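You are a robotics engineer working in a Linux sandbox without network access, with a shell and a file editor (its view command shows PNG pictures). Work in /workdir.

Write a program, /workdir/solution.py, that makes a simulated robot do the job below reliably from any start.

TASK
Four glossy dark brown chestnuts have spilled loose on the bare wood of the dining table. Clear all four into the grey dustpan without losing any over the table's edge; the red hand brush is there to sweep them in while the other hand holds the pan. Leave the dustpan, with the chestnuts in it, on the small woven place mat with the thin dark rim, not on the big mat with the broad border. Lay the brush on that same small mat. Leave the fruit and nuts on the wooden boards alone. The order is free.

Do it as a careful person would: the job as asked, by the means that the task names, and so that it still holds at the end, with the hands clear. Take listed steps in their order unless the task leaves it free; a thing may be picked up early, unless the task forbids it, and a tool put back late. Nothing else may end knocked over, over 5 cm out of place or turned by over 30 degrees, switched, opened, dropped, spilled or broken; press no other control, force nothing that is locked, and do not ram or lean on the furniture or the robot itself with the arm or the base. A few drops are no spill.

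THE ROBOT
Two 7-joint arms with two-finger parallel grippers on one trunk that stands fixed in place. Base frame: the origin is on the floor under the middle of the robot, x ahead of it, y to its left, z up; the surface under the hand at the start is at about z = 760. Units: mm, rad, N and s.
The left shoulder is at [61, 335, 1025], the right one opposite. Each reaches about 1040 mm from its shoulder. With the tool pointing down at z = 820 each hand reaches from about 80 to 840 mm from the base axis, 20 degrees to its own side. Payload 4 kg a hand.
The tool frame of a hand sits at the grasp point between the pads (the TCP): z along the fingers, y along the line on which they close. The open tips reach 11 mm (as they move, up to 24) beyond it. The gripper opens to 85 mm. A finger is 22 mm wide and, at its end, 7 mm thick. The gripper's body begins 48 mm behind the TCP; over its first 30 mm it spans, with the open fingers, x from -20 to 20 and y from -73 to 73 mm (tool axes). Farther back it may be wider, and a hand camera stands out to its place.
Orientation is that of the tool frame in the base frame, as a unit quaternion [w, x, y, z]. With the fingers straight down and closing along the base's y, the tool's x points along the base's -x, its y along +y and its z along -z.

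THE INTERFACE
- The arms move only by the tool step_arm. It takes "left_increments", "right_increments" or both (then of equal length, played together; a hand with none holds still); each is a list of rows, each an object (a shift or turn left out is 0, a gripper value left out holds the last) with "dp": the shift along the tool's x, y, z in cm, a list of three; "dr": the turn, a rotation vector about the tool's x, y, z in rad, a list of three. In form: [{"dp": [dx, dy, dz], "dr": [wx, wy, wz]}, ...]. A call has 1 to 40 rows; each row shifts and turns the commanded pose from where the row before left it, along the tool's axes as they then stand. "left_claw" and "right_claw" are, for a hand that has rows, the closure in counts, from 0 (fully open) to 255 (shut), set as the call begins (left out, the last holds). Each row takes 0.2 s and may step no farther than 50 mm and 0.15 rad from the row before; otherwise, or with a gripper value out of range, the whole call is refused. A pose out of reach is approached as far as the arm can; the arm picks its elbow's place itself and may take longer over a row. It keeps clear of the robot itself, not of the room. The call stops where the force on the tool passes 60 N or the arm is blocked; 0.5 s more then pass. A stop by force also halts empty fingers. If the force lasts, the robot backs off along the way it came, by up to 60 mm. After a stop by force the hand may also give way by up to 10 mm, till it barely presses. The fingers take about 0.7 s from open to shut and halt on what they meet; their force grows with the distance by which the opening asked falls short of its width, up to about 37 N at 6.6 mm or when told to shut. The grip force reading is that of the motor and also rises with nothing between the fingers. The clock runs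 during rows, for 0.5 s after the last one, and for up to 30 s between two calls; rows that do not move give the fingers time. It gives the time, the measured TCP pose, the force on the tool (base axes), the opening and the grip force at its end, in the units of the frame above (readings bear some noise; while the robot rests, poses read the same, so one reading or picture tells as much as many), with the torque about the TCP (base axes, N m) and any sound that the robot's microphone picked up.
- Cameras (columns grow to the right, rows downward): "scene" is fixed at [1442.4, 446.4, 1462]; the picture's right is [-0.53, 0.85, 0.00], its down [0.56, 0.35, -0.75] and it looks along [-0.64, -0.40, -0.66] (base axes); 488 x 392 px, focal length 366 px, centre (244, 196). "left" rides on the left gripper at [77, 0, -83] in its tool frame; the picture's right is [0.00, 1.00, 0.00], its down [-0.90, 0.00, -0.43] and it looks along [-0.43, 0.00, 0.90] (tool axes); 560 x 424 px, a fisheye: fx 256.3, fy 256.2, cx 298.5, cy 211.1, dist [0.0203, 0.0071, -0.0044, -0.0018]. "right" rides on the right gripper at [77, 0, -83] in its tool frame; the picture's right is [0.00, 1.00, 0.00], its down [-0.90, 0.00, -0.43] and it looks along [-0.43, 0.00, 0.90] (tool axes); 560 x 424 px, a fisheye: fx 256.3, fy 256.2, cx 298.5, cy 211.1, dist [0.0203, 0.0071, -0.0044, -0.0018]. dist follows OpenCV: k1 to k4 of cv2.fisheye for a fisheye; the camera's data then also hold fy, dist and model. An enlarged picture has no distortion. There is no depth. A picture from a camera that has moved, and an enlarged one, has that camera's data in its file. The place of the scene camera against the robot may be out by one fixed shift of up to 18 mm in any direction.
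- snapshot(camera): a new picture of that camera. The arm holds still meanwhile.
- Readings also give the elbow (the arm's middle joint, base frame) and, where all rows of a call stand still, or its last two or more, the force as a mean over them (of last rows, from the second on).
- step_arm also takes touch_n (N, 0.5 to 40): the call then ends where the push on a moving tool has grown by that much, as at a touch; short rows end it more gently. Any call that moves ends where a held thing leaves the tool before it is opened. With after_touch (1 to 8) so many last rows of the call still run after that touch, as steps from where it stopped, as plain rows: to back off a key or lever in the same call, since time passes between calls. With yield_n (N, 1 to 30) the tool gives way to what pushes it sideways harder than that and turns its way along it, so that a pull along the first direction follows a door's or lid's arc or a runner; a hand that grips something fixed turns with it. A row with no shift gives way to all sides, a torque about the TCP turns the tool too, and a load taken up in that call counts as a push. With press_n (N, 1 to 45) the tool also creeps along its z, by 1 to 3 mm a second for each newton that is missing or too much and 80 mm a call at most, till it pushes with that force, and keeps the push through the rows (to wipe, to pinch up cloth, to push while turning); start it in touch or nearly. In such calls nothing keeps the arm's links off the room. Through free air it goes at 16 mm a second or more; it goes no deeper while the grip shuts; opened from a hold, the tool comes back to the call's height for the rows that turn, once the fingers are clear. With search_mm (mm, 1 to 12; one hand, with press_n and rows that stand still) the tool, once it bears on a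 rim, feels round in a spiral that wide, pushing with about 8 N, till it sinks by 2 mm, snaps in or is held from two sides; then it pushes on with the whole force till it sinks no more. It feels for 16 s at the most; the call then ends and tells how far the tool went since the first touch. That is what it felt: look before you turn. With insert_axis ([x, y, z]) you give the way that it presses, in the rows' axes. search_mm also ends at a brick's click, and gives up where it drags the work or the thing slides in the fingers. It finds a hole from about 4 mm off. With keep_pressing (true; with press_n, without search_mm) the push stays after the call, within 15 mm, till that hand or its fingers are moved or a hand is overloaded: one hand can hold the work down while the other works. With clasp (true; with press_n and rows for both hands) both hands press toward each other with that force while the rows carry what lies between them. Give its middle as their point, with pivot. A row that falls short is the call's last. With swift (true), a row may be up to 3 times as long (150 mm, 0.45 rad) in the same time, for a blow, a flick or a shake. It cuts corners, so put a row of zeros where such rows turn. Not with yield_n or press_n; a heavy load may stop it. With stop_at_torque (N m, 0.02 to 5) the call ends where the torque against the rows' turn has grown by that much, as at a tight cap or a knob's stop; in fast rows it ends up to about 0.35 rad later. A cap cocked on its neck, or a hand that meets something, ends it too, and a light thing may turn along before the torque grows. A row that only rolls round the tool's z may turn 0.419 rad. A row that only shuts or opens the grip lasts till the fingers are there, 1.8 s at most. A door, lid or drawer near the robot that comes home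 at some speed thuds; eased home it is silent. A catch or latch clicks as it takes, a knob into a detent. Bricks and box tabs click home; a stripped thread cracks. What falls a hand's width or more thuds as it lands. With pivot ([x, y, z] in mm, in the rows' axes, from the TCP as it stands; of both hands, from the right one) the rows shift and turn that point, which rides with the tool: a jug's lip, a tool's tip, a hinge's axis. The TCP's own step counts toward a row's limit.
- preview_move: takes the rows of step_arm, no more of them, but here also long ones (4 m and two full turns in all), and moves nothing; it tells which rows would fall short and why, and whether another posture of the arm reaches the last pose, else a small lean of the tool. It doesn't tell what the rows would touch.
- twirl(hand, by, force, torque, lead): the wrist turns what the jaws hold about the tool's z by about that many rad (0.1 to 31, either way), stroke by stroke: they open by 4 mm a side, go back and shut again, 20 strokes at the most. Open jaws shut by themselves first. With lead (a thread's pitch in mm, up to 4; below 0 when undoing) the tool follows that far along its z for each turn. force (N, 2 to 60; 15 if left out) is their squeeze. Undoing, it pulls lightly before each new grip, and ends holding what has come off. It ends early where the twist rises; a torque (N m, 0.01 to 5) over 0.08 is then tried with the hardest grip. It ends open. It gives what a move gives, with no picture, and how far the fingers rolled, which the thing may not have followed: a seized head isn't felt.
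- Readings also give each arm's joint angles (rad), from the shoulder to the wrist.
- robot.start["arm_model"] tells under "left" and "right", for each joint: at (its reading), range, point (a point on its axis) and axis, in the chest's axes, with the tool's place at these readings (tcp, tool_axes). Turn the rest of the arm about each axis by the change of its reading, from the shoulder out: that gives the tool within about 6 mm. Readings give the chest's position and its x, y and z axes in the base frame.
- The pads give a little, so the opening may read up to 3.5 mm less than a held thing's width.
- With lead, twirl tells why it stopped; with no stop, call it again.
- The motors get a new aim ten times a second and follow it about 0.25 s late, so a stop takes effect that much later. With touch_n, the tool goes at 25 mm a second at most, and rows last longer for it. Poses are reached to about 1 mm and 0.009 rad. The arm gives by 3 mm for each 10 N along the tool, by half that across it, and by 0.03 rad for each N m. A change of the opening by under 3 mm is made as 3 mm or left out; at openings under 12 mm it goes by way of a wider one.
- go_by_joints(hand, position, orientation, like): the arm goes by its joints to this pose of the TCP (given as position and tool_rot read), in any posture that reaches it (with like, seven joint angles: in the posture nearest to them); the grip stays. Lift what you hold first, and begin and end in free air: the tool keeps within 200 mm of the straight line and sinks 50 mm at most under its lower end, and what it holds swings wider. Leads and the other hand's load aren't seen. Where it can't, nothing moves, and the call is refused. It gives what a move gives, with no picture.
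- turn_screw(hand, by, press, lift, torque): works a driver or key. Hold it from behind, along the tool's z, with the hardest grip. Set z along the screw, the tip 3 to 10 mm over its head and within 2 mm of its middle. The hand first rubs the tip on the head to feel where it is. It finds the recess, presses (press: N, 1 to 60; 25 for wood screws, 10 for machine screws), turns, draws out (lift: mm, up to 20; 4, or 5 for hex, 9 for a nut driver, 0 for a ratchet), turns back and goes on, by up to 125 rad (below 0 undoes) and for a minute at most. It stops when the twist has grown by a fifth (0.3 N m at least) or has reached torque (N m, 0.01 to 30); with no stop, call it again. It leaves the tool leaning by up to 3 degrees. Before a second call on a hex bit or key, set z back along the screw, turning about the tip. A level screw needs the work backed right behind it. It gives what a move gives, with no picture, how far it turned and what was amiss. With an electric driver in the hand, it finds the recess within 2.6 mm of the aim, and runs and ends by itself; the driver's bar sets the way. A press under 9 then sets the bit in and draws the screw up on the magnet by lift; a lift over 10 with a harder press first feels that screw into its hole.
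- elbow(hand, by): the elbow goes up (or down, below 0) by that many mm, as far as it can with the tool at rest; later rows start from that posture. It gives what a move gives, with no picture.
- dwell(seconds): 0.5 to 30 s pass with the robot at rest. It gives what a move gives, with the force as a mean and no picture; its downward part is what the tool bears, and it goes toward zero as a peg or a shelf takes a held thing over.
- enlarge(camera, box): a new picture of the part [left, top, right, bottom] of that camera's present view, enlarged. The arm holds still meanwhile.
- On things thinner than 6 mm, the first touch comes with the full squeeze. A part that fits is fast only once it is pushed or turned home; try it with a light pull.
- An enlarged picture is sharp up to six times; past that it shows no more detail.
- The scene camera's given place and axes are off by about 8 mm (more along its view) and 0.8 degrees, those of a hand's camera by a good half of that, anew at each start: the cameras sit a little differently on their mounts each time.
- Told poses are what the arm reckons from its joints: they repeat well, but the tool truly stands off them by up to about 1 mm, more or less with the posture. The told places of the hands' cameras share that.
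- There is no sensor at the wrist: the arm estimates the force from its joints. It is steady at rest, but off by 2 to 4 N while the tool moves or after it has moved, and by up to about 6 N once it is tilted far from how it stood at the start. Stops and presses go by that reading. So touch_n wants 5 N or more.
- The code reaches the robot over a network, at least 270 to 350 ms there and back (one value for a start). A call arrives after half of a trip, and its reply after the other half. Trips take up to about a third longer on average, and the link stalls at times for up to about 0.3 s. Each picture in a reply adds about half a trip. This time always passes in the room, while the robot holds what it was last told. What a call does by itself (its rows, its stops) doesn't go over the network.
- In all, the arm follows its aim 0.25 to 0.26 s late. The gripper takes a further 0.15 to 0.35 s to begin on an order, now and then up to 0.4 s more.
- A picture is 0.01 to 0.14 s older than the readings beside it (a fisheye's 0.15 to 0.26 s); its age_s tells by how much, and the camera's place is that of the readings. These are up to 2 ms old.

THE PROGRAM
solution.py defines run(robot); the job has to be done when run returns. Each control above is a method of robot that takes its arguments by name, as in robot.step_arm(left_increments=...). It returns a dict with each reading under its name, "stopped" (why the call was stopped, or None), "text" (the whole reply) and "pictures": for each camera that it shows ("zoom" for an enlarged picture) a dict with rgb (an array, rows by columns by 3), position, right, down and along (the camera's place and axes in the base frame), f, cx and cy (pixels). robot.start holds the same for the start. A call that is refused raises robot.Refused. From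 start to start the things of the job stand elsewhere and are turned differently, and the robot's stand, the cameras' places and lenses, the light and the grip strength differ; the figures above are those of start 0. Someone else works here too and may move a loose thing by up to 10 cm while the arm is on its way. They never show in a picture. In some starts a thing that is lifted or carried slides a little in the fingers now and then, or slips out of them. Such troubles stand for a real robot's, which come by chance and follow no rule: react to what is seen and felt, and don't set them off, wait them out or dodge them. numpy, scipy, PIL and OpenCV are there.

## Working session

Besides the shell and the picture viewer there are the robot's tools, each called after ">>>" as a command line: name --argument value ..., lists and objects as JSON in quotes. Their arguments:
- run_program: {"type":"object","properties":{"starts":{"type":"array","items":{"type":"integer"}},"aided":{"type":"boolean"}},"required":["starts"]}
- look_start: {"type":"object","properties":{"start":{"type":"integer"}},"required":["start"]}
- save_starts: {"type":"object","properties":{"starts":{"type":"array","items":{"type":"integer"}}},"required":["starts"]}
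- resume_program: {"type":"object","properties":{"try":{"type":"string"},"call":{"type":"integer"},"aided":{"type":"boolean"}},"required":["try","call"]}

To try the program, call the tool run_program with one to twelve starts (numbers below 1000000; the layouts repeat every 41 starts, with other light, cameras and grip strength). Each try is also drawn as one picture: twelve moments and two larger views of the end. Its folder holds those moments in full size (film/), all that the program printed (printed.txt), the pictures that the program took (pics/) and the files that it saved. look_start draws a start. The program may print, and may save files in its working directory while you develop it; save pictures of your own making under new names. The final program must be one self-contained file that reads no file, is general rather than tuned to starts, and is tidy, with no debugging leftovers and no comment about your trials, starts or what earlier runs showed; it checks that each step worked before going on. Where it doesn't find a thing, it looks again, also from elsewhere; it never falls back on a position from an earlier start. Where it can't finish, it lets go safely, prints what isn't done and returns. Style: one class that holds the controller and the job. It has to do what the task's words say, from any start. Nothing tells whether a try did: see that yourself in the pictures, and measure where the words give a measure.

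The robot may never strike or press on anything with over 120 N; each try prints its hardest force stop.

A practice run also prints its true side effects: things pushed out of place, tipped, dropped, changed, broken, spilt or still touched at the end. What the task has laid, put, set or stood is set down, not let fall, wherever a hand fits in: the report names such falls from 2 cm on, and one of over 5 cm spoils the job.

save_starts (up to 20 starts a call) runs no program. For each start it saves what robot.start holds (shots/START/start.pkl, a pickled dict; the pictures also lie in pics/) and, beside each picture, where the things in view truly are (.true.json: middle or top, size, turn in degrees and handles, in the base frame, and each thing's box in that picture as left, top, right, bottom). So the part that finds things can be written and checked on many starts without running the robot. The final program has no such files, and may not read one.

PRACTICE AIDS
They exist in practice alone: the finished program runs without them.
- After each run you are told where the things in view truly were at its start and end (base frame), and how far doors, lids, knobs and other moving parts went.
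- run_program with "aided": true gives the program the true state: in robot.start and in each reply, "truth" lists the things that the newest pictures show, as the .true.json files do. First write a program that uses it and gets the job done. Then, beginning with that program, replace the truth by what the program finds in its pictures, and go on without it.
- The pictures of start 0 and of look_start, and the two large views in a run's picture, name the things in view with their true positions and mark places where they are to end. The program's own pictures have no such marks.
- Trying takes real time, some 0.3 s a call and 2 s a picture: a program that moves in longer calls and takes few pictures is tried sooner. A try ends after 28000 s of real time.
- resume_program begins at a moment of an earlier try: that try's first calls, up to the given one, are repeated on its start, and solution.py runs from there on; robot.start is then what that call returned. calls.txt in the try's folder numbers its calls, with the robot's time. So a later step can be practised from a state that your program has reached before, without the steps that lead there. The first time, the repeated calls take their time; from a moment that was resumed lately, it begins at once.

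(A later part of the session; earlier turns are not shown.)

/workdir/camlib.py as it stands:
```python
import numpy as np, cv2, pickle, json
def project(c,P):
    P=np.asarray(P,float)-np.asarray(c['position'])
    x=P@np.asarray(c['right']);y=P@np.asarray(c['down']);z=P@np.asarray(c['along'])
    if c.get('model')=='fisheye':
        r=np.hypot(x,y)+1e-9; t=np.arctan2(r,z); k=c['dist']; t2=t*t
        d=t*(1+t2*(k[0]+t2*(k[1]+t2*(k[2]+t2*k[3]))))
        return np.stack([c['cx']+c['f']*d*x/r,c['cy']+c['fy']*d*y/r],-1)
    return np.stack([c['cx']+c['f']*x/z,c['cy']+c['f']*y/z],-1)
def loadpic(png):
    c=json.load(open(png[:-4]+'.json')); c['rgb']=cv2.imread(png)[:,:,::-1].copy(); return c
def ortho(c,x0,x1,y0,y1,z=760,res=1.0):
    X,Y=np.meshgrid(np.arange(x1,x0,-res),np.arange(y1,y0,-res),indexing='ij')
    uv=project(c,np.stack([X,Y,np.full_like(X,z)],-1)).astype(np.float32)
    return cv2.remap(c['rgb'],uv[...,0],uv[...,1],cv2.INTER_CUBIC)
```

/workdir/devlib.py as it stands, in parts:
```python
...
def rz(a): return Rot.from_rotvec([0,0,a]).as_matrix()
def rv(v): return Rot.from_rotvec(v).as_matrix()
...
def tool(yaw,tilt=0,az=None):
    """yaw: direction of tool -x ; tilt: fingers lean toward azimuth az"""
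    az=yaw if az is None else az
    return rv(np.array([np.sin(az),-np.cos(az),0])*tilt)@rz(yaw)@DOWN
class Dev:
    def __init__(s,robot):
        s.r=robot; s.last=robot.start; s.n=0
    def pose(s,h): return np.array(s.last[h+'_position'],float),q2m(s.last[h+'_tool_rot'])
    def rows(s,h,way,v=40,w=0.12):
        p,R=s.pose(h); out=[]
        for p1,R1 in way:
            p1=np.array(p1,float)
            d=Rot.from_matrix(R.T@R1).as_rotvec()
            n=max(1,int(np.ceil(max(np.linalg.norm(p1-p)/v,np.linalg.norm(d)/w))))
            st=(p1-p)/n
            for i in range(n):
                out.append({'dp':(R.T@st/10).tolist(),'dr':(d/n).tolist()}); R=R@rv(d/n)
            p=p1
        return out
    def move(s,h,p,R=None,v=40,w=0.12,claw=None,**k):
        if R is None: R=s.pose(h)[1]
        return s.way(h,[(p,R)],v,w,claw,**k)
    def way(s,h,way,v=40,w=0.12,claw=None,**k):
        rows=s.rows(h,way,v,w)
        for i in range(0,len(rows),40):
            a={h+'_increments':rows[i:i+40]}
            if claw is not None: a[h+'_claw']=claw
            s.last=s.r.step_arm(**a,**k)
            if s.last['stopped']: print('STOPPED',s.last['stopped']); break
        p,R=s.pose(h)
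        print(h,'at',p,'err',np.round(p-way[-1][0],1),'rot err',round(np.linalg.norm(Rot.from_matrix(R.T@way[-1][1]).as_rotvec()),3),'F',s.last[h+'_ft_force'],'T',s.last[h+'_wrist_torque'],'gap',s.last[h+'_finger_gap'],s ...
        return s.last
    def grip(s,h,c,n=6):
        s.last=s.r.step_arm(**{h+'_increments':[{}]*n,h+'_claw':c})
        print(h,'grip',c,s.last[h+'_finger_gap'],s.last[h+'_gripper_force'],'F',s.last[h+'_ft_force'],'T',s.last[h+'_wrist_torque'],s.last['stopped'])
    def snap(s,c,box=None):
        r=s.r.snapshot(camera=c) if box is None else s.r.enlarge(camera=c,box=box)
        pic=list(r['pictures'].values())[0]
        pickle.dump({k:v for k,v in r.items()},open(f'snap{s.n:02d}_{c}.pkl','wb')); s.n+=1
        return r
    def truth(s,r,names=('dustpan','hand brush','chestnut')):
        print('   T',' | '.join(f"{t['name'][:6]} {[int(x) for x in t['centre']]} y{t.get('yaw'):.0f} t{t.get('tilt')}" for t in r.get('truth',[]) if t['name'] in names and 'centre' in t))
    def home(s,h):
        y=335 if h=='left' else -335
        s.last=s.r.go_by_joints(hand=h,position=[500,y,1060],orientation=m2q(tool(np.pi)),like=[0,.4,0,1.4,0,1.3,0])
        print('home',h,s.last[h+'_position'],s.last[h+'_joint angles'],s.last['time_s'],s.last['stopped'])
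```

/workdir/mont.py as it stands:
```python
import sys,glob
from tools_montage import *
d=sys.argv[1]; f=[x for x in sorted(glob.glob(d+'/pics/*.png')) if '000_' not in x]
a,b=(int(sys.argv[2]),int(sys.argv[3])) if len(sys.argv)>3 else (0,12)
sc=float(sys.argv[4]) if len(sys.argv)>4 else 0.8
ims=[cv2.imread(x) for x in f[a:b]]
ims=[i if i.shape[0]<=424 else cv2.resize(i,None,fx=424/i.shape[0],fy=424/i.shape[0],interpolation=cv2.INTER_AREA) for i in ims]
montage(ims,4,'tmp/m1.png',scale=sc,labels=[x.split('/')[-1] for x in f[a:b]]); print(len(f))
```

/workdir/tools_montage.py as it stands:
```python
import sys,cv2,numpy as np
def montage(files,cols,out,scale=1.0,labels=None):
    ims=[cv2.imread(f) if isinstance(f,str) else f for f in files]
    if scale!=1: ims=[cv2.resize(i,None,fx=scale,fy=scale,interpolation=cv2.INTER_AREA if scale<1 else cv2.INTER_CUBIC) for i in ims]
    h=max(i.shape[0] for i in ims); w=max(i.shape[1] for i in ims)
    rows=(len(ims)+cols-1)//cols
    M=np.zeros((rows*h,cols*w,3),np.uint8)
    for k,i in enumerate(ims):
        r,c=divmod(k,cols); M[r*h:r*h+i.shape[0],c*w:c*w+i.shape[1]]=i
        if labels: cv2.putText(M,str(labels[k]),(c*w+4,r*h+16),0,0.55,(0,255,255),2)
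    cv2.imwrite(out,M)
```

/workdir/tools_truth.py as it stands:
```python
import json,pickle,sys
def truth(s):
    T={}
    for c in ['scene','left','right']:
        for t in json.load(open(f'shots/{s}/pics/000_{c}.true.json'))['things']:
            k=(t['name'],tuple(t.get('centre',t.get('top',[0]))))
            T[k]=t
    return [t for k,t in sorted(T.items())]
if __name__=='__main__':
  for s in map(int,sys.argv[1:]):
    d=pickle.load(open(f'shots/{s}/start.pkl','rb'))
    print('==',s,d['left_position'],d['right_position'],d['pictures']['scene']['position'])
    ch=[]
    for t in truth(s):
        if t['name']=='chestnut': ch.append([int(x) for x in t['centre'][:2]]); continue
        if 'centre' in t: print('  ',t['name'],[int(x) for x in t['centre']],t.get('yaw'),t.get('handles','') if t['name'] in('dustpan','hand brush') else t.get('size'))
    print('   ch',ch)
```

View /workdir/tmp/m1.png

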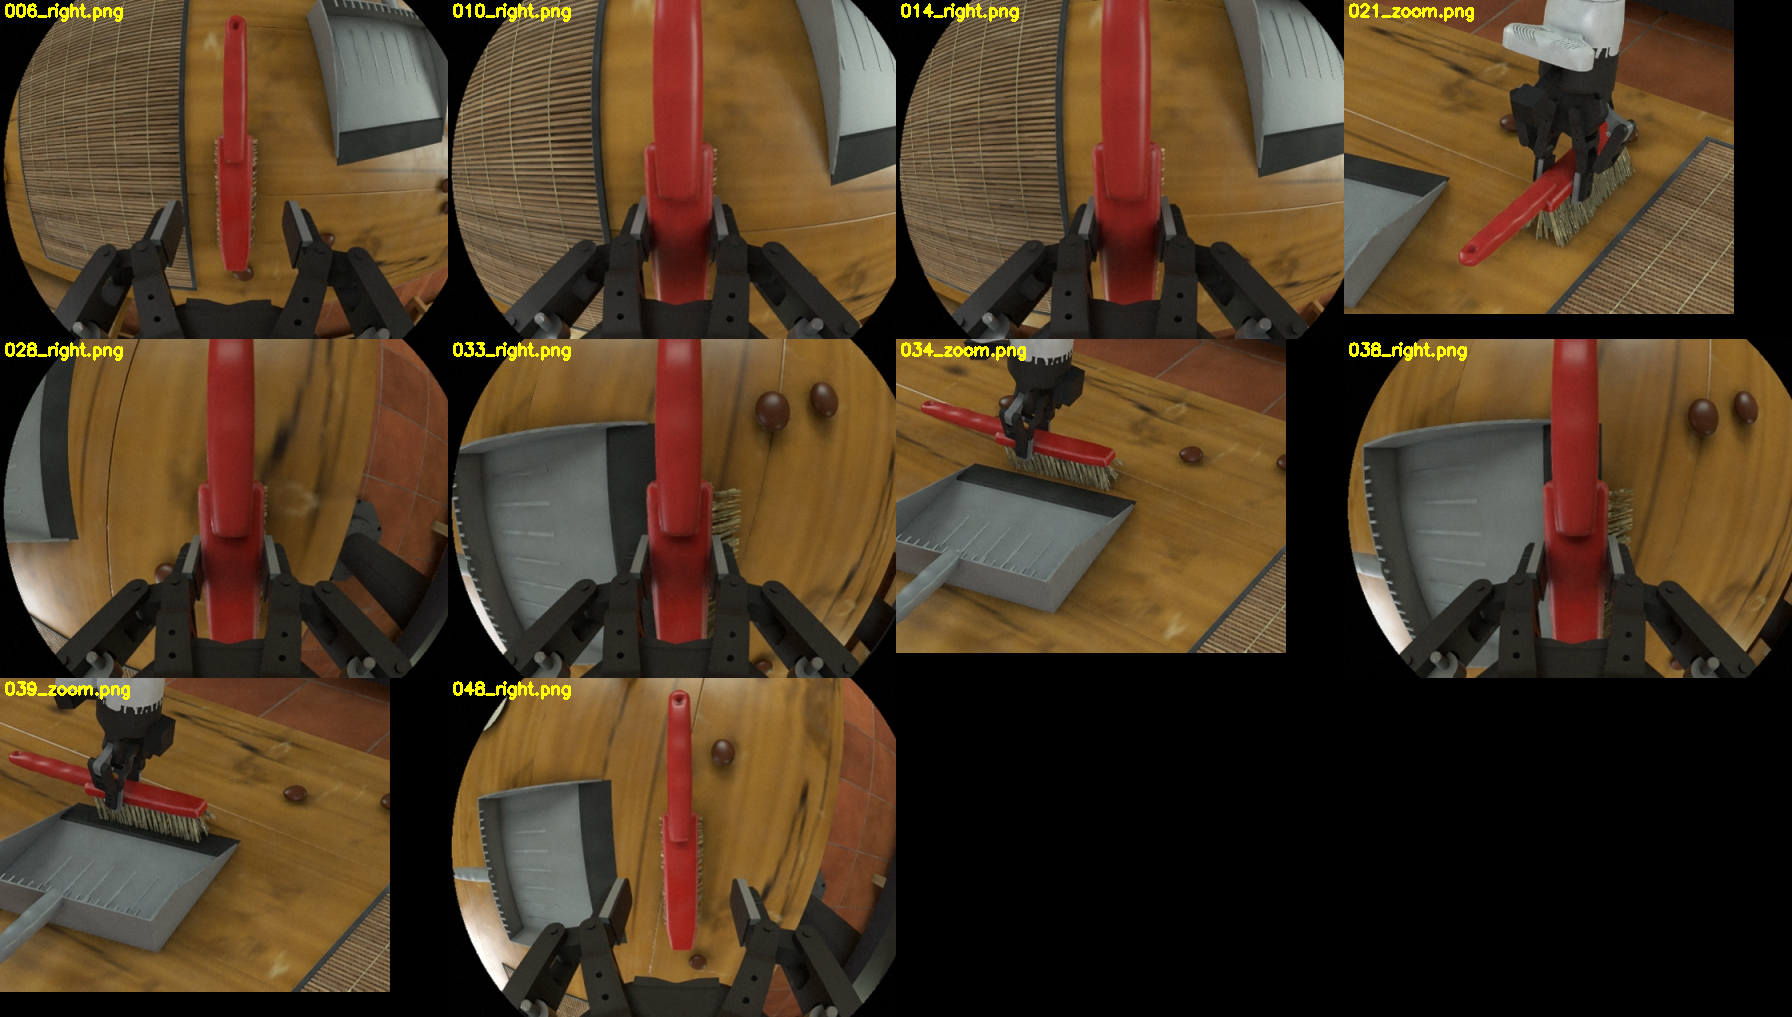

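```bash
cd /workdir; python3 - <<'E'
s=open('/workdir/devlib.py').read()
s=s.replace("s.r=robot; s.last=robot.start; s.n=0","s.r=robot; s.last=robot.start; s.n=0; s.cmd={}")
s=s.replace("p,R=s.pose(h); out=[]","p,R=s.cmd.get(h) or s.pose(h); out=[]")
s=s.replace("        p,R=s.pose(h)\n        print(h,'at'","        p,R=s.pose(h)\n        s.cmd[h]=None if s.last['stopped'] or np.linalg.norm(p-way[-1][0])>12 else (np.array(way[-1][0],float),way[-1][1])\n        print(h,'at'")
s=s.replace("        print('home',h","        s.cmd[h]=None\n        print('home',h")
s=s.replace("print(h,'at',p,","print(h[0],p,")
open('/workdir/devlib.py','w').write(s)
E
cat > exp3.py <<'E'
def find(r,n): return [t for t in r['truth'] if t['name']==n and 'centre' in t]
def at(t,u,v,z):
    a=np.radians(t['yaw']); return np.array([t['centre'][0]+u*np.cos(a)-v*np.sin(a),t['centre'][1]+u*np.sin(a)+v*np.cos(a),760+z])
def run(robot):
    d=Dev(robot); N=('hand brush',)
    d.home('left'); d.home('right')
    b=find(robot.start,'hand brush')[0]; a=np.radians(b['yaw'])
    R=tool(a+np.pi,0.15,a); p=at(b,-45,0,58)
    d.move('right',p+[0,0,100],R,claw=60); d.snap('right')
    d.move('right',p,R,v=15); d.grip('right',255); d.truth(d.last,N); d.snap('right')
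    d.move('right',p+[0,0,35],R,v=8); d.truth(d.last,N)
    pan=find(d.last,'dustpan')[0]; ap=np.radians(pan['yaw']); 
    def hold(c,yaw,z):
        R2=rz(yaw-a)@R; return np.array([c[0]-105*np.cos(yaw),c[1]-105*np.sin(yaw),p[2]+z]),R2
    yb=ap+np.pi/2
    N=('hand brush','chestnut','dustpan')
    d.move('right',*hold((495,-300),yb,35),v=25); d.truth(d.last,N[:1])
    d.move('right',*hold((495,-300),yb,3),v=10); d.truth(d.last,N); d.snap('right')
    for u in (300,260,230,210,190,170,150,130,105):
        c=at(pan,u,10,0); 
        d.move('right',*hold(c,yb,3 if u>180 else 5 if u>150 else 8),v=12); d.truth(d.last,N)
        if u in(210,170,105): d.snap('right'); d.snap('scene',[120,90,280,210])
    d.move('right',*hold(at(pan,130,10,0),yb,30),v=10); d.truth(d.last,N)
    d.move('right',*hold(at(pan,260,10,0),yb,30),v=20); d.truth(d.last,N);d.snap('scene',[120,90,280,210])
    d.move('right',*hold(at(pan,260,10,0),yb,30),v=10,claw=0); d.grip('right',0); d.truth(d.last,N)
    d.move('right',*hold(at(pan,260,10,0),yb,130),v=20);d.truth(d.last,N); d.snap('right')
E
cat devlib.py exp3.py > solution.py
```

```text
(no output)
```

>>> run_program --starts '[21]' --aided true

```text
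start 21: the program ran to its end; ended at 60 s after 33 calls; force stops 0; side effects: none; picture: runs/008_start21/film.png
truly, at the start (base frame, mm): chestnut middle [516.0, -83.0, 769.0], turned -76.0 degrees; dustpan top [843.0, -283.0, 765.0], turned -176.0 degrees; chestnut middle [630.0, -292.0, 770.0], turned -106.0 degrees; chestnut middle [546.0, -289.0, 769.0], turned -163.0 degrees; chestnut middle [546.0, -370.0, 769.0], turned 74.0 degrees; dustpan middle [881.0, -281.0, 792.0], turned -176.0 degrees; bamboo place mat middle [810.0, 230.0, 762.0], turned 90.0 degrees; hand brush middle [750.0, -47.0, 799.0], turned 5.0 degrees
truly, at the end (base frame, mm): chestnut middle [516.0, -83.0, 769.0], turned -76.0 degrees; dustpan top [843.0, -283.0, 765.0], turned -176.0 degrees; chestnut middle [803.0, -301.0, 776.0], turned -167.0 degrees; chestnut middle [801.0, -273.0, 773.0], turned -147.0 degrees; chestnut middle [799.0, -366.0, 774.0], turned 79.0 degrees; dustpan middle [881.0, -281.0, 792.0], turned -176.0 degrees; bamboo place mat middle [810.0, 230.0, 762.0], turned 90.0 degrees; hand brush middle [636.0, -273.0, 778.0], turned -89.0 degrees; torch spark button middle [827.0, -582.0, 908.0], slid to -0.0 (shut 0.0, open 4.0)
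truly, parts that move: torch spark button slides from 0 (shut) to 4 (open) mm: -0 at the start, -0 to -0 on the way, -0 at the end; torch gas valve turns from 0 (shut) to 90 (open) degrees: 0 at the start, 0 to 0 on the way, 0 at the end
estn [740, -368, 774] y78 t10 | dustpa [881, -281, 792] y-176 t0 | hand b [707, -243, 804] y-86 t0
r [ 724.4 -195.9  826.2] err [-0.3  0.8  0.2] rot err 0.004 F [-0.9, -2.6, -0.3] T [0.68, -0.09, -0.07] gap 21.6 30.2 t 45.3
   T chestn [516, -83, 769] y-76 t0 | chestn [776, -298, 776] y-139 t34 | chestn [757, -279, 776] y-144 t19 | chestn [763, -366, 776] y80 t20 | dustpa [881, -281, 792] y-176 t0 | hand b [728, -241, 806] y-86 t0
r [ 744.4 -194.9  826.8] err [-0.3  0.4  0.8] rot err 0.003 F [-0.6, -1.3, -1.3] T [0.55, -0.18, -0.14] gap 21.6 29.5 t 46.7
   T chestn [516, -83, 769] y-76 t0 | chestn [784, -301, 776] y-161 t35 | chestn [776, -274, 775] y-136 t18 | chestn [781, -365, 775] y81 t17 | dustpa [881, -281, 792] y-176 t0 | hand b [748, -240, 807] y-86 t0
r [ 768.6 -192.8  827. ] err [-1.   0.8  1. ] rot err 0.006 F [0.1, 0.2, -0.1] T [0.3, 0.11, -0.12] gap 21.6 30.0 t 48.1
   T chestn [516, -83, 769] y-76 t0 | chestn [804, -302, 776] y-166 t31 | chestn [801, -273, 773] y-147 t1 | chestn [805, -365, 776] y83 t33 | dustpa [881, -281, 792] y-176 t0 | hand b [772, -237, 807] y-86 t0
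r [ 744.4 -194.   848.7] err [-0.3  1.3  0.7] rot err 0.002 F [-0.7, 0.1, -1.7] T [0.33, -0.01, -0.15] gap 21.6 29.9 t 50.7
   T chestn [516, -83, 769] y-76 t0 | chestn [803, -301, 776] y-167 t26 | chestn [801, -273, 773] y-147 t0 | chestn [799, -366, 774] y79 t0 | dustpa [881, -281, 792] y-176 t0 | hand b [747, -239, 829] y-86 t0
r [ 613.8 -203.3  849.4] err [-1.2  1.1  1.4] rot err 0.004 F [0.5, -1.0, -2.0] T [0.43, 0.09, -0.18] gap 21.6 29.7 t 52.9
   T chestn [516, -83, 769] y-76 t0 | chestn [803, -301, 776] y-167 t26 | chestn [801, -273, 773] y-147 t0 | chestn [799, -366, 774] y79 t0 | dustpa [881, -281, 792] y-176 t0 | hand b [617, -248, 829] y-86 t0
r [ 614.8 -204.2  848.5] err [-0.2  0.2  0.5] rot err 0.005 F [-0.4, -0.6, 0.4] T [0.11, -0.11, -0.01] gap 85.2 0.1 t 55.2
right grip 0 85.2 0.0 F [-0.4, -0.2, 0.3] T [0.06, -0.1, -0.01] None
   T chestn [516, -83, 769] y-76 t0 | chestn [803, -301, 776] y-167 t26 | chestn [801, -273, 773] y-147 t0 | chestn [799, -366, 774] y79 t0 | dustpa [881, -281, 792] y-176 t0 | hand b [636, -273, 778] y-89 t90
r [ 613.9 -204.1  948.8] err [-1.1  0.3  0.8] rot err 0.005 F [0.7, -0.3, 0.1] T [-0.01, 0.2, -0.06] gap 85.2 0.0 t 59.1
   T chestn [516, -83, 769] y-76 t0 | chestn [803, -301, 776] y-167 t26 | chestn [801, -273, 773] y-147 t0 | chestn [799, -366, 774] y79 t0 | dustpa [881, -281, 792] y-176 t0 | hand b [636, -273, 778] y-89 t90
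```

```bash
cd /workdir; cat runs/008_start21/printed.txt | sed 's/chestn/c/g; s/rot err/re/' | cut -c1-230;  python3 mont.py runs/008_start21
```

```text
home left [499.7, 335.8, 1059.3] [-0.016, 0.316, 0.003, 1.433, -0.003, 1.395, 0.017] 7.8 None
home right [500.0, -334.6, 1059.8] [-0.028, 0.316, -0.021, 1.433, 0.009, 1.393, 0.005] 16.1 None
r [705.2 -50.5 919.1] err [0.  0.4 1.1] re 0.003 F [0.6, -0.9, 2.8] T [0.11, -0.01, -0.15] gap 65.2 0.2 t 18.9
r [705.5 -50.8 818.4] err [0.3 0.1 0.4] re 0.003 F [1.2, 0.5, 2.5] T [-0.19, 0.11, -0.07] gap 65.2 0.0 t 21.6
right grip 255 21.6 29.8 F [1.0, 0.4, 3.1] T [-0.15, 0.08, -0.06] None
   T hand b [750, -48, 799] y5 t0
r [705.1 -51.3 853.8] err [-0.1 -0.4  0.8] re 0.004 F [0.8, -1.5, -1.7] T [0.12, 0.23, -0.07] gap 21.6 29.8 t 26.8
   T hand b [749, -48, 834] y5 t0
r [ 487.3 -195.   854.2] err [-0.4  0.3  1.2] re 0.003 F [-2.4, -1.3, 1.4] T [0.59, -0.47, -0.11] gap 21.6 30.2 t 30.4
   T hand b [490, -240, 834] y-86 t0
r [ 487.4 -194.9  820.8] err [-0.3  0.4 -0.2] re 0.003 F [0.2, -1.4, 0.0] T [0.35, 0.02, -0.04] gap 21.6 29.1 t 32.0
   T c [516, -83, 769] y-76 t0 | c [630, -292, 770] y-106 t0 | c [546, -289, 769] y-163 t0 | c [546, -370, 769] y74 t0 | dustpa [881, -281, 792] y-176 t0 | hand b [490, -240, 801] y-86 t0
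r [ 574.5 -207.3  821.4] err [-0.6 -0.1  0.4] re 0.002 F [-1.5, 1.8, -1.6] T [-0.07, -0.22, 0.01] gap 21.6 30.3 t 35.0
   T c [516, -83, 769] y-76 t0 | c [637, -292, 770] y-106 t0 | c [607, -291, 769] y-139 t0 | c [611, -376, 769] y78 t0 | dustpa [881, -281, 792] y-176 t0 | hand b [578, -252, 801] y-86 t0
r [ 614.9 -203.6  821.7] err [-0.1  0.8  0.7] re 0.004 F [-1.9, 0.4, 0.1] T [0.17, -0.21, -0.09] gap 21.6 29.6 t 36.7
   T c [516, -83, 769] y-76 t0 | c [677, -292, 770] y-103 t0 | c [647, -290, 770] y-147 t2 | c [652, -373, 770] y78 t0 | dustpa [881, -281, 792] y-176 t0 | hand b [618, -248, 802] y-86 t0
r [ 644.6 -202.   821.5] err [-0.3  0.3  0.5] re 0.004 F [-2.1, -1.2, 0.4] T [0.52, -0.13, -0.09] gap 21.6 29.9 t 38.3
   T c [516, -83, 769] y-76 t0 | c [706, -290, 771] y-103 t12 | c [676, -287, 770] y-146 t2 | c [682, -371, 769] y78 t0 | dustpa [881, -281, 792] y-176 t0 | hand b [648, -247, 801] y-86 t0
r [ 664.3 -201.   821.5] err [-0.6 -0.1  0.5] re 0.003 F [-1.1, -0.9, -1.8] T [0.26, 0.01, -0.09] gap 21.6 29.3 t 39.5
   T c [516, -83, 769] y-76 t0 | c [725, -289, 774] y-103 t3 | c [696, -287, 770] y-147 t2 | c [701, -370, 769] y78 t0 | dustpa [881, -281, 792] y-176 t0 | hand b [667, -246, 801] y-86 t0
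r [ 685.  -199.3  821.3] err [0.2 0.2 0.3] re 0.003 F [0.6, -0.9, -2.6] T [0.28, 0.18, -0.08] gap 21.6 29.8 t 41.7
   T c [516, -83, 769] y-76 t0 | c [746, -290, 776] y-116 t9 | c [717, -285, 771] y-145 t7 | c [721, -369, 771] y78 t10 | dustpa [881, -281, 792] y-176 t0 | hand b [688, -244, 801] y-86 t0
r [ 704.3 -197.8  823.8] err [-0.5  0.3  0.8] re 0.004 F [-1.5, -1.5, 0.6] T [0.32, -0.23, -0.03] gap 21.6 29.8 t 43.0
   T c [516, -83, 769] y-76 t0 | c [762, -294, 776] y-124 t35 | c [736, -282, 775] y-144 t9 | c [740, -368, 774] y78 t10 | dustpa [881, -281, 792] y-176 t0 | hand b [707, -243, 804] y-86 t0
r [ 724.4 -195.9  826.2] err [-0.3  0.8  0.2] re 0.004 F [-0.9, -2.6, -0.3] T [0.68, -0.09, -0.07] gap 21.6 30.2 t 45.3
   T c [516, -83, 769] y-76 t0 | c [776, -298, 776] y-139 t34 | c [757, -279, 776] y-144 t19 | c [763, -366, 776] y80 t20 | dustpa [881, -281, 792] y-176 t0 | hand b [728, -241, 806] y-86 t0
r [ 744.4 -194.9  826.8] err [-0.3  0.4  0.8] re 0.003 F [-0.6, -1.3, -1.3] T [0.55, -0.18, -0.14] gap 21.6 29.5 t 46.7
   T c [516, -83, 769] y-76 t0 | c [784, -301, 776] y-161 t35 | c [776, -274, 775] y-136 t18 | c [781, -365, 775] y81 t17 | dustpa [881, -281, 792] y-176 t0 | hand b [748, -240, 807] y-86 t0
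r [ 768.6 -192.8  827. ] err [-1.   0.8  1. ] re 0.006 F [0.1, 0.2, -0.1] T [0.3, 0.11, -0.12] gap 21.6 30.0 t 48.1
   T c [516, -83, 769] y-76 t0 | c [804, -302, 776] y-166 t31 | c [801, -273, 773] y-147 t1 | c [805, -365, 776] y83 t33 | dustpa [881, -281, 792] y-176 t0 | hand b [772, -237, 807] y-86 t0
r [ 744.4 -194.   848.7] err [-0.3  1.3  0.7] re 0.002 F [-0.7, 0.1, -1.7] T [0.33, -0.01, -0.15] gap 21.6 29.9 t 50.7
   T c [516, -83, 769] y-76 t0 | c [803, -301, 776] y-167 t26 | c [801, -273, 773] y-147 t0 | c [799, -366, 774] y79 t0 | dustpa [881, -281, 792] y-176 t0 | hand b [747, -239, 829] y-86 t0
r [ 613.8 -203.3  849.4] err [-1.2  1.1  1.4] re 0.004 F [0.5, -1.0, -2.0] T [0.43, 0.09, -0.18] gap 21.6 29.7 t 52.9
   T c [516, -83, 769] y-76 t0 | c [803, -301, 776] y-167 t26 | c [801, -273, 773] y-147 t0 | c [799, -366, 774] y79 t0 | dustpa [881, -281, 792] y-176 t0 | hand b [617, -248, 829] y-86 t0
r [ 614.8 -204.2  848.5] err [-0.2  0.2  0.5] re 0.005 F [-0.4, -0.6, 0.4] T [0.11, -0.11, -0.01] gap 85.2 0.1 t 55.2
right grip 0 85.2 0.0 F [-0.4, -0.2, 0.3] T [0.06, -0.1, -0.01] None
   T c [516, -83, 769] y-76 t0 | c [803, -301, 776] y-167 t26 | c [801, -273, 773] y-147 t0 | c [799, -366, 774] y79 t0 | dustpa [881, -281, 792] y-176 t0 | hand b [636, -273, 778] y-89 t90
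r [ 613.9 -204.1  948.8] err [-1.1  0.3  0.8] re 0.005 F [0.7, -0.3, 0.1] T [-0.01, 0.2, -0.06] gap 85.2 0.0 t 59.1
   T c [516, -83, 769] y-76 t0 | c [803, -301, 776] y-167 t26 | c [801, -273, 773] y-147 t0 | c [799, -366, 774] y79 t0 | dustpa [881, -281, 792] y-176 t0 | hand b [636, -273, 778] y-89 t90
11
```

View /workdir/tmp/m1.png

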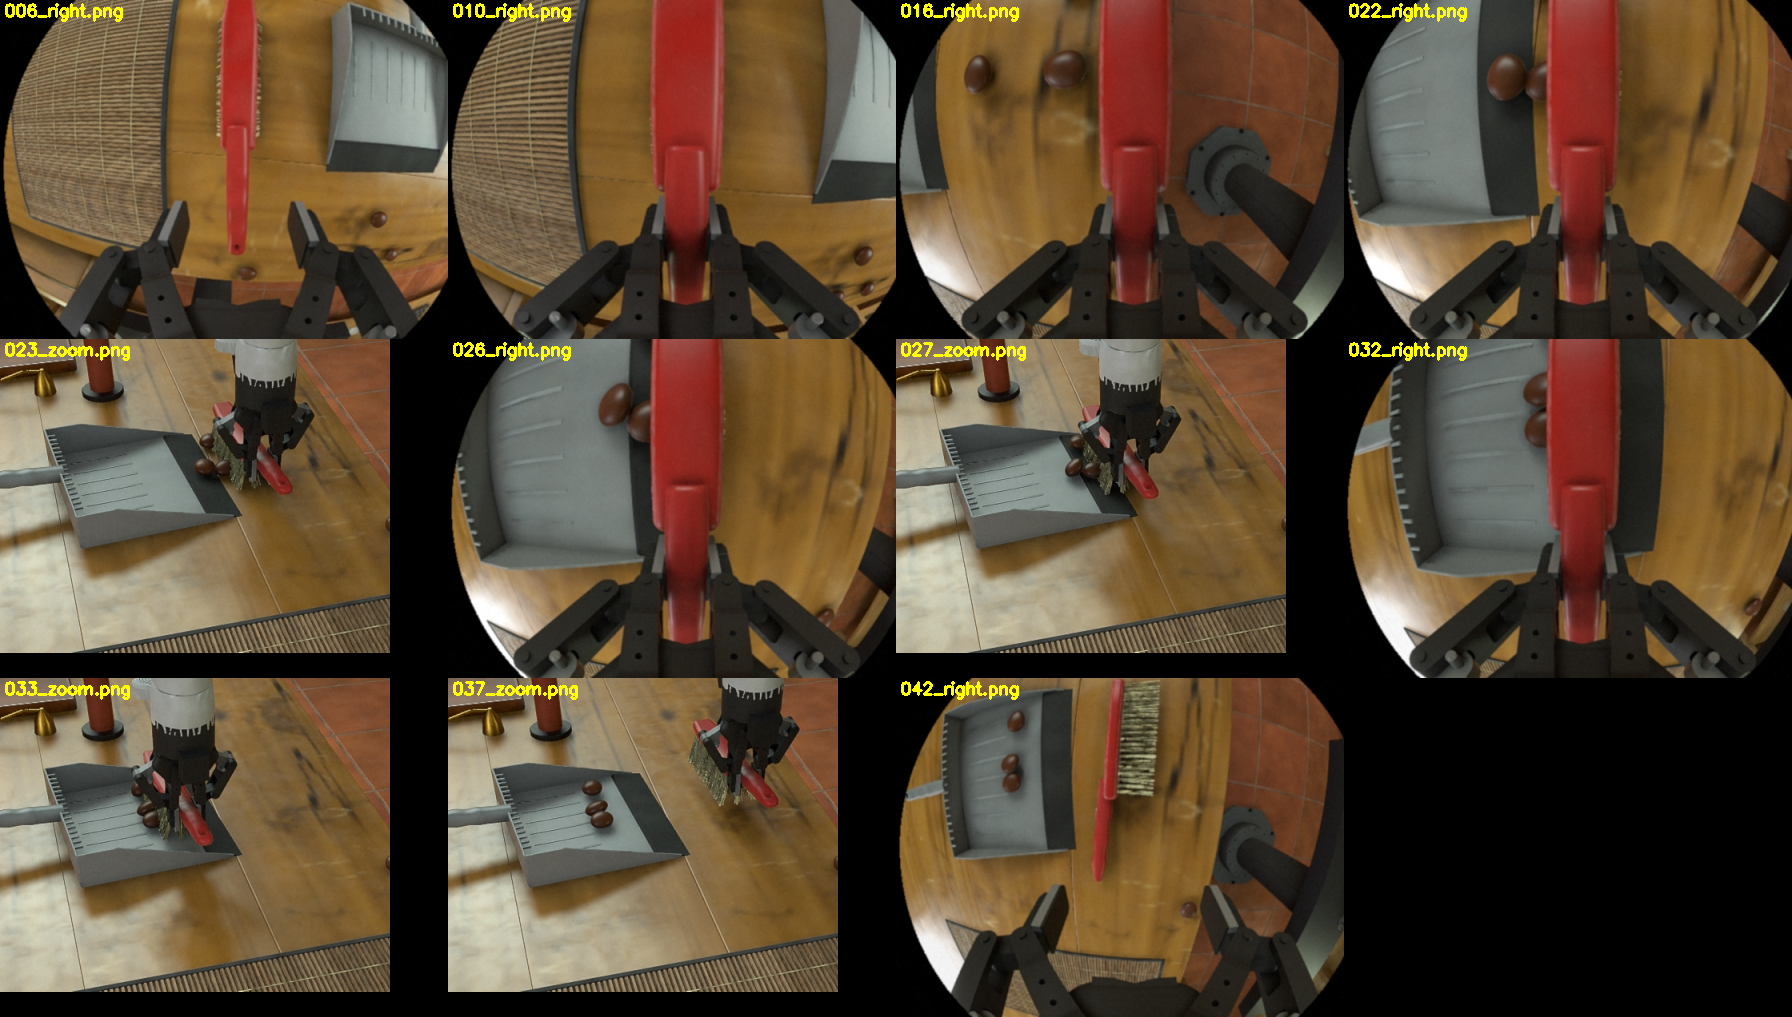

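```bash
cd /workdir; python3 - <<'E'
from tools_truth import truth
print({tuple(t['foot_top_z']) for s in range(41) for t in truth(s) if 'foot_top_z' in t}, {tuple(t['size']) for s in range(41) for t in truth(s) if 'size' in t})
E
cat > exp4.py <<'E'
def find(r,n): return [t for t in r['truth'] if t['name']==n and 'centre' in t]
def at(t,u,v,z):
    a=np.radians(t['yaw']); return np.array([t['centre'][0]+u*np.cos(a)-v*np.sin(a),t['centre'][1]+u*np.sin(a)+v*np.cos(a),760+z])
def run(robot):
    d=Dev(robot); N=('hand brush',)
    b=find(robot.start,'hand brush')[0]; a=np.radians(b['yaw']); print(b)
    h=np.array(b['handles'][0]); u=np.array([np.cos(a),np.sin(a),0])
    p=h+u*20; p[0]-=0; p[2]=777
    R0=tool(a+np.pi)
    ax=np.array([0,-1.,0]) ; ax=u*np.sign(u@ax)
    R=rv(ax*-0.2)@R0
    print('z',R[:,2])
    d.move('right',p-R[:,2]*70,R,claw=140); d.snap('right')
    d.move('right',p-R[:,2]*3,R,v=10); d.grip('right',255); d.truth(d.last,N); d.snap('right')
    d.move('right',p+[0,0,30],R,v=10); d.truth(d.last,N); d.snap('scene',[120,90,280,210])
    for k,z in ((0.4,45),(0.8,60),(1.2,68),(1.5,68)):
        d.move('right',p+[-30,0,z],rv(ax*k)@R,v=15); d.truth(d.last,N); print(d.last['right_joint angles'],d.last['right_elbow'])
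    d.snap('scene',[120,90,280,210])
    d.move('right',p+[-30,0,40],rv(ax*1.5)@R,v=5,touch_n=6); d.truth(d.last,N); d.snap('scene',[120,90,280,210])
    d.grip('right',190); d.truth(d.last,N); d.grip('right',150); d.truth(d.last,N)
    p,R=d.pose('right'); d.move('right',p-R[:,2]*60,R,v=10); d.truth(d.last,N); d.snap('scene',[120,90,280,210])
E
cat devlib.py exp4.py > solution.py
```

```text
{(760.0, 838.0), (760.0, 763.0), (760.0, 824.0), (760.0, 904.0), (760.0, 779.0)} {(35.0, 31.0, 19.0), (68.0, 114.0, 144.0), (284.0, 36.0, 78.0), (343.0, 245.0, 64.0), (143.0, 202.0), (370.0, 550.0, 3.0), (34.0, 30.0, 19.0)}
```

>>> resume_program --try "runs/008_start21" --call 33 --aided true

```text
start 21: the program ran to its end; ended at 88 s after 18 calls; force stops 0; side effects: hand brush is still touched; picture: runs/009_start21/film.png
truly, at the start (base frame, mm): chestnut middle [516.0, -83.0, 769.0], turned -76.0 degrees; dustpan top [843.0, -283.0, 765.0], turned -176.0 degrees; chestnut middle [630.0, -292.0, 770.0], turned -106.0 degrees; chestnut middle [546.0, -289.0, 769.0], turned -163.0 degrees; chestnut middle [546.0, -370.0, 769.0], turned 74.0 degrees; dustpan middle [881.0, -281.0, 792.0], turned -176.0 degrees; bamboo place mat middle [810.0, 230.0, 762.0], turned 90.0 degrees; hand brush middle [750.0, -47.0, 799.0], turned 5.0 degrees
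truly, at the end (base frame, mm): chestnut middle [516.0, -83.0, 769.0], turned -76.0 degrees; dustpan top [843.0, -283.0, 765.0], turned -176.0 degrees; chestnut middle [803.0, -301.0, 776.0], turned -167.0 degrees; chestnut middle [801.0, -273.0, 773.0], turned -147.0 degrees; chestnut middle [799.0, -365.0, 774.0], turned 79.0 degrees; dustpan middle [881.0, -280.0, 792.0], turned -176.0 degrees; bamboo place mat middle [810.0, 230.0, 762.0], turned 90.0 degrees; hand brush middle [646.0, -262.0, 811.0], turned -36.0 degrees
truly, parts that move: torch spark button slides from 0 (shut) to 4 (open) mm: -0 at the start, -0 to -0 on the way, -0 at the end; torch gas valve turns from 0 (shut) to 90 (open) degrees: 0 at the start, 0 to 0 on the way, 0 at the end
{'name': 'hand brush', 'centre': [636.0, -273.0, 778.0], 'size': [284.0, 36.0, 78.0], 'yaw': -89.0, 'tilt': 90, 'foot_top_z': [760.0, 796.0], 'handles': [[659.0, -188.0, 778.0]]}
z [-0.19863907 -0.00346726 -0.98006658]
r [ 672.7 -208.   845.5] err [-0.6 -0.2 -0.1] rot err 0.004 F [0.6, -1.8, 0.8] T [0.1, 0.04, -0.14] gap 38.4 0.0 t 61.5
r [ 662.8 -208.7  786. ] err [ 2.9 -0.7  6.1] rot err 0.015 F [1.7, -1.7, 10.2] T [0.18, -0.47, -0.12] gap 39.1 0.9 t 64.3
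right grip 255 22.1 30.3 F [1.5, 0.0, 10.9] T [-0.12, -0.19, 0.1] None
   T hand b [645, -274, 782] y-85 t101
r [ 659.5 -208.7  807.2] err [ 0.2 -0.7  0.2] rot err 0.005 F [0.3, 1.2, -3.5] T [0.22, -0.01, 0.05] gap 22.1 29.4 t 69.0
   T hand b [641, -274, 803] y-85 t102
r [ 628.6 -208.2  822. ] err [-0.7 -0.2  0. ] rot err 0.006 F [-1.7, -1.8, 1.0] T [0.43, -0.08, 0.0] gap 22.1 30.0 t 71.3
   T hand b [614, -274, 810] y-85 t79
[0.468, 0.77, 0.4, 1.553, -0.38, 0.696, -1.477] [326.2, -201.9, 1324.9]
r [ 629.1 -208.5  837.3] err [-0.2 -0.5  0.3] rot err 0.005 F [-1.0, 1.5, -1.0] T [0.06, 0.2, -0.27] gap 22.1 29.7 t 72.9
   T hand b [620, -274, 820] y-86 t56
[0.457, 0.642, 0.241, 1.969, -0.449, -0.037, -1.401] [289.8, -223.2, 1361.0]
r [ 629.5 -208.9  844.2] err [ 0.2 -0.9 -0.8] rot err 0.004 F [-1.0, -0.2, -1.1] T [0.31, 0.24, -0.15] gap 22.1 30.1 t 74.5
   T hand b [628, -274, 825] y-87 t33
[0.55, 0.787, 0.262, 2.258, -0.248, -0.834, -1.745] [317.9, -179.0, 1321.1]
r [ 629.5 -208.6  845. ] err [ 0.2 -0.6  0. ] rot err 0.002 F [-1.0, 3.5, -2.1] T [0.15, 0.22, -0.61] gap 22.1 29.2 t 76.0
   T hand b [634, -274, 825] y-89 t16
[0.62, 1.068, 0.283, 2.325, -0.363, -1.417, -1.897] [363.9, -120.0, 1226.0]
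r [ 629.5 -207.7  819. ] err [0.2 0.3 2. ] rot err 0.007 F [-0.6, 4.2, 4.6] T [-0.1, 0.31, -0.5] gap 22.1 29.9 t 78.5
   T hand b [634, -273, 800] y-89 t16
right grip 190 30.0 18.7 F [-1.8, 1.1, 2.8] T [0.31, 0.62, -0.43] None
   T hand b [661, -274, 799] y-60 t79
right grip 150 35.2 0.1 F [-1.5, 0.8, 0.4] T [0.06, 0.34, -0.2] None
   T hand b [672, -271, 803] y-52 t100
r [ 571.6 -209.5  835.7] err [-0.7 -0.6  0.6] rot err 0.0 F [-1.8, 1.1, 2.1] T [-0.01, 0.49, -0.34] gap 35.2 0.2 t 87.1
   T hand b [646, -262, 811] y-36 t99
```

```bash
cd /workdir; python3 mont.py runs/009_start21 0 8 1
```

```text
7
```

View /workdir/tmp/m1.png

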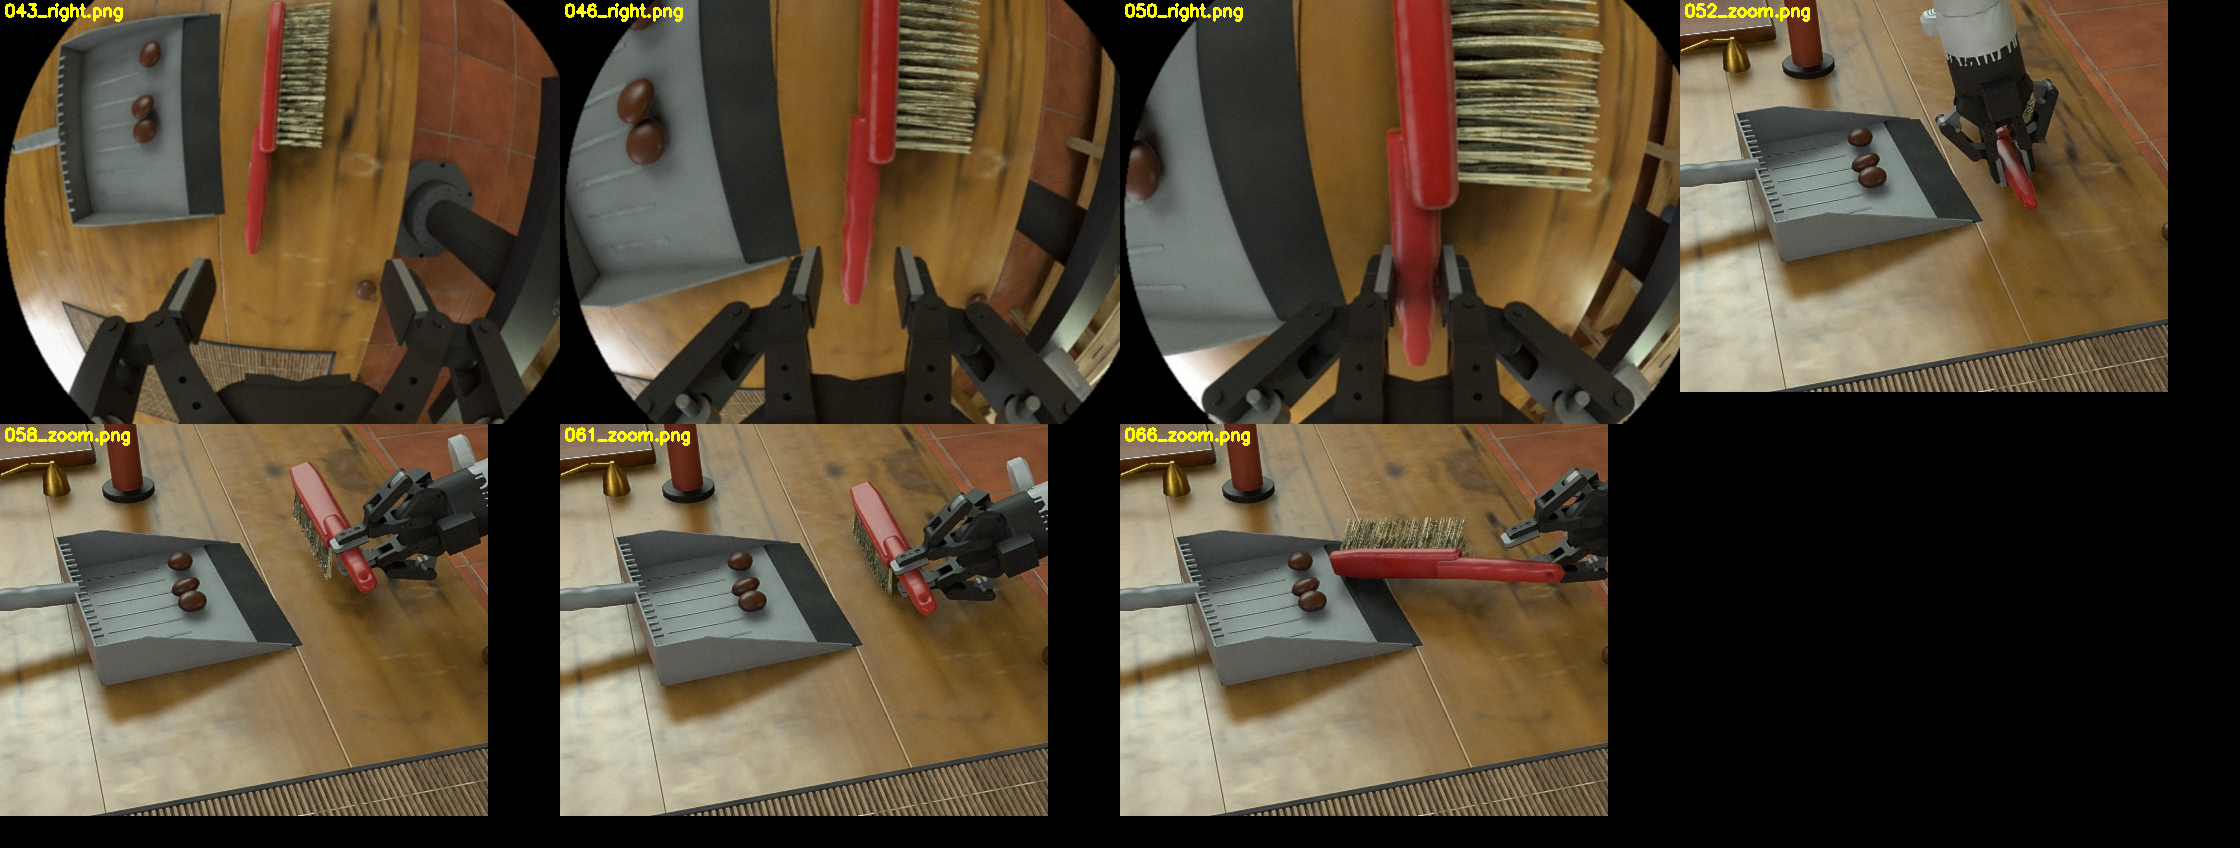

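```bash
cd /workdir; cat > stats.py <<'E'
from camlib import *
from tools_truth import truth
import pickle
np.set_printoptions(precision=2,suppress=True,linewidth=200)
def at(t,P):
    a=np.radians(t['yaw']); R=np.array([[np.cos(a),-np.sin(a),0],[np.sin(a),np.cos(a),0],[0,0,1]])
    return np.asarray(P,float)@R.T+[t['centre'][0],t['centre'][1],760]
def col(c,P):
    uv=np.round(project(c,P)).astype(int); h,w=c['rgb'].shape[:2]
    ok=(uv[:,0]>=0)&(uv[:,0]<w)&(uv[:,1]>=0)&(uv[:,1]<(h if 'model' not in c else 245))
    if ok.sum()<0.6*len(ok): return None
    return np.median(c['rgb'][uv[ok,1],uv[ok,0]],0)
g=lambda a,b,z:[(x,y,z) for x in np.linspace(*a,7) for y in np.linspace(*b,7)]
out={}
for s in list(range(42))+[58,60]:
    d=pickle.load(open(f'shots/{s}/start.pkl','rb')); T=truth(s)
    f=lambda n:[t for t in T if t['name']==n and 'centre' in t]
    m=f('bamboo place mat')[0]
    for cn,c in d['pictures'].items():
        wood=col(c,at(m,g((-700,-300),(100,300),0)))
        if wood is None: continue
        items={'wood':wood,'pan':col(c,at(f('dustpan')[0],g((20,100),(-60,60),4))),'mat':col(c,at(m,g((-150,150),(0,250),3)))}
        if cn!='scene':
            items['brush']=col(c,at(f('hand brush')[0],g((0,120),(-6,6),64))); items['floor']=col(c,at(m,g((-700,-400),(370,420),0)))
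            items['lip']=col(c,at(f('dustpan')[0],g((145,160),(-60,60),4)))
            for i,t in enumerate(f('chestnut')): items[f'nut{i}']=col(c,at(t,g((-7,7),(-7,7),12)))
        for k,v in items.items():
            if v is None: continue
            L=np.log(v+4.); W=np.log(wood+4.)
            out.setdefault((k[:3] if k.startswith('nut') else k,cn=='scene'),[]).append([*v,L[0]-L[1],L[1]-L[2],L[0]-L[1]-W[0]+W[1],L[1]-L[2]-W[1]+W[2],L[1]-W[1]])
print('R G B  a b  da db dG')
for k,v in sorted(out.items()):
    v=np.array(v); print(k,len(v)); print(np.percentile(v,[1,10,50,90,99],axis=0))
E
python3 stats.py
```

```text
R G B  a b  da db dG
('brush', False) 11
[[144.9   39.    29.3    0.45   0.08   0.18  -0.62  -1.29]
 [153.    39.    32.     0.72   0.09   0.65  -0.6   -1.24]
 [173.    50.    42.     1.17   0.16   0.83  -0.35  -0.76]
 [196.    93.    72.     1.3    0.26   1.11   0.09   2.61]
 [196.   124.5   83.7    1.35   0.55   1.14   0.22   2.63]]
('floor', False) 41
[[ 25.8   14.6    8.6    0.11   0.06  -0.19  -0.46  -2.16]
 [ 68.    37.    21.     0.31   0.17   0.19  -0.33  -0.93]
 [ 99.    68.    55.     0.38   0.24   0.29   0.06  -0.83]
 [132.    92.    72.     0.56   0.51   0.35   0.13  -0.73]
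 [140.6   98.6   79.8    0.58   0.54   0.36   0.17  -0.71]]
('lip', False) 3
[[52.28 54.3  50.32 -0.06  0.   -0.39 -0.69 -0.61]
 [54.8  57.   53.2  -0.05  0.01 -0.34 -0.56 -0.07]
 [66.   69.   66.   -0.04  0.04 -0.1   0.04  2.34]
 [66.8  69.8  69.2  -0.03  0.07 -0.06  0.13  2.48]
 [66.98 69.98 69.92 -0.03  0.07 -0.06  0.15  2.51]]
('mat', False) 1
[[123.5   99.    70.5    0.21   0.32   0.14   0.32   2.69]
 [123.5   99.    70.5    0.21   0.32   0.14   0.32   2.69]
 [123.5   99.    70.5    0.21   0.32   0.14   0.32   2.69]
 [123.5   99.    70.5    0.21   0.32   0.14   0.32   2.69]
 [123.5   99.    70.5    0.21   0.32   0.14   0.32   2.69]]
('mat', True) 44
[[ 86.44  71.44  53.     0.14   0.22  -0.19  -0.53  -0.18]
 [ 96.8   80.2   56.3    0.15   0.27  -0.15  -0.51  -0.06]
 [116.5   96.    70.5    0.18   0.31  -0.13  -0.45   0.03]
 [133.7  111.    82.     0.22   0.34  -0.09  -0.26   0.1 ]
 [140.14 119.57  91.57   0.28   0.37  -0.07  -0.05   0.13]]
('nut', False) 123
[[  0.     0.     0.    -0.     0.    -0.1   -0.5   -1.49]
 [ 68.4   42.2   26.     0.09   0.11   0.01  -0.4   -1.32]
 [ 84.    52.    34.     0.42   0.38   0.15  -0.05  -0.68]
 [131.2  107.2   94.4    0.5    0.48   0.41   0.33  -0.28]
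 [219.9  221.12 203.56   0.6    0.64   0.49   0.43   2.84]]
('pan', False) 3
[[129.1  137.04 134.1   -0.06  -0.01  -0.39  -0.73   0.29]
 [130.   137.4  135.    -0.05  -0.01  -0.34  -0.59   0.81]
 [134.   139.   139.    -0.04   0.02  -0.11   0.02   3.1 ]
 [143.6  149.4  147.    -0.04   0.03  -0.07   0.12   3.15]
 [145.76 151.74 148.8   -0.04   0.04  -0.06   0.14   3.16]]
('pan', True) 44
[[ 80.75  85.47  85.32  -0.11  -0.03  -0.44  -0.8    0.14]
 [100.6  108.6  103.6   -0.1   -0.01  -0.4   -0.77   0.16]
 [111.5  119.   117.    -0.07   0.02  -0.38  -0.73   0.23]
 [131.4  144.1  144.1   -0.03   0.05  -0.36  -0.55   0.4 ]
 [165.13 179.26 179.82  -0.     0.07  -0.31  -0.34   0.51]]
('wood', False) 47
[[  2.69   2.46   3.    -0.02  -0.08   0.     0.     0.  ]
 [124.2   87.8   38.6    0.     0.07   0.     0.     0.  ]
 [171.   147.   124.     0.07   0.16   0.     0.     0.  ]
 [218.7  214.5  194.     0.35   0.78   0.     0.     0.  ]
 [228.24 229.39 206.     0.45   0.82   0.     0.     0.  ]]
('wood', True) 44
[[ 97.74  68.16  30.15   0.23   0.33   0.     0.     0.  ]
 [111.5   81.    37.3    0.28   0.59   0.     0.     0.  ]
 [129.5   94.    42.     0.31   0.74   0.     0.     0.  ]
 [145.   106.    54.1    0.35   0.81   0.     0.     0.  ]
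 [150.28 110.    72.71   0.38   0.83   0.     0.     0.  ]]
```

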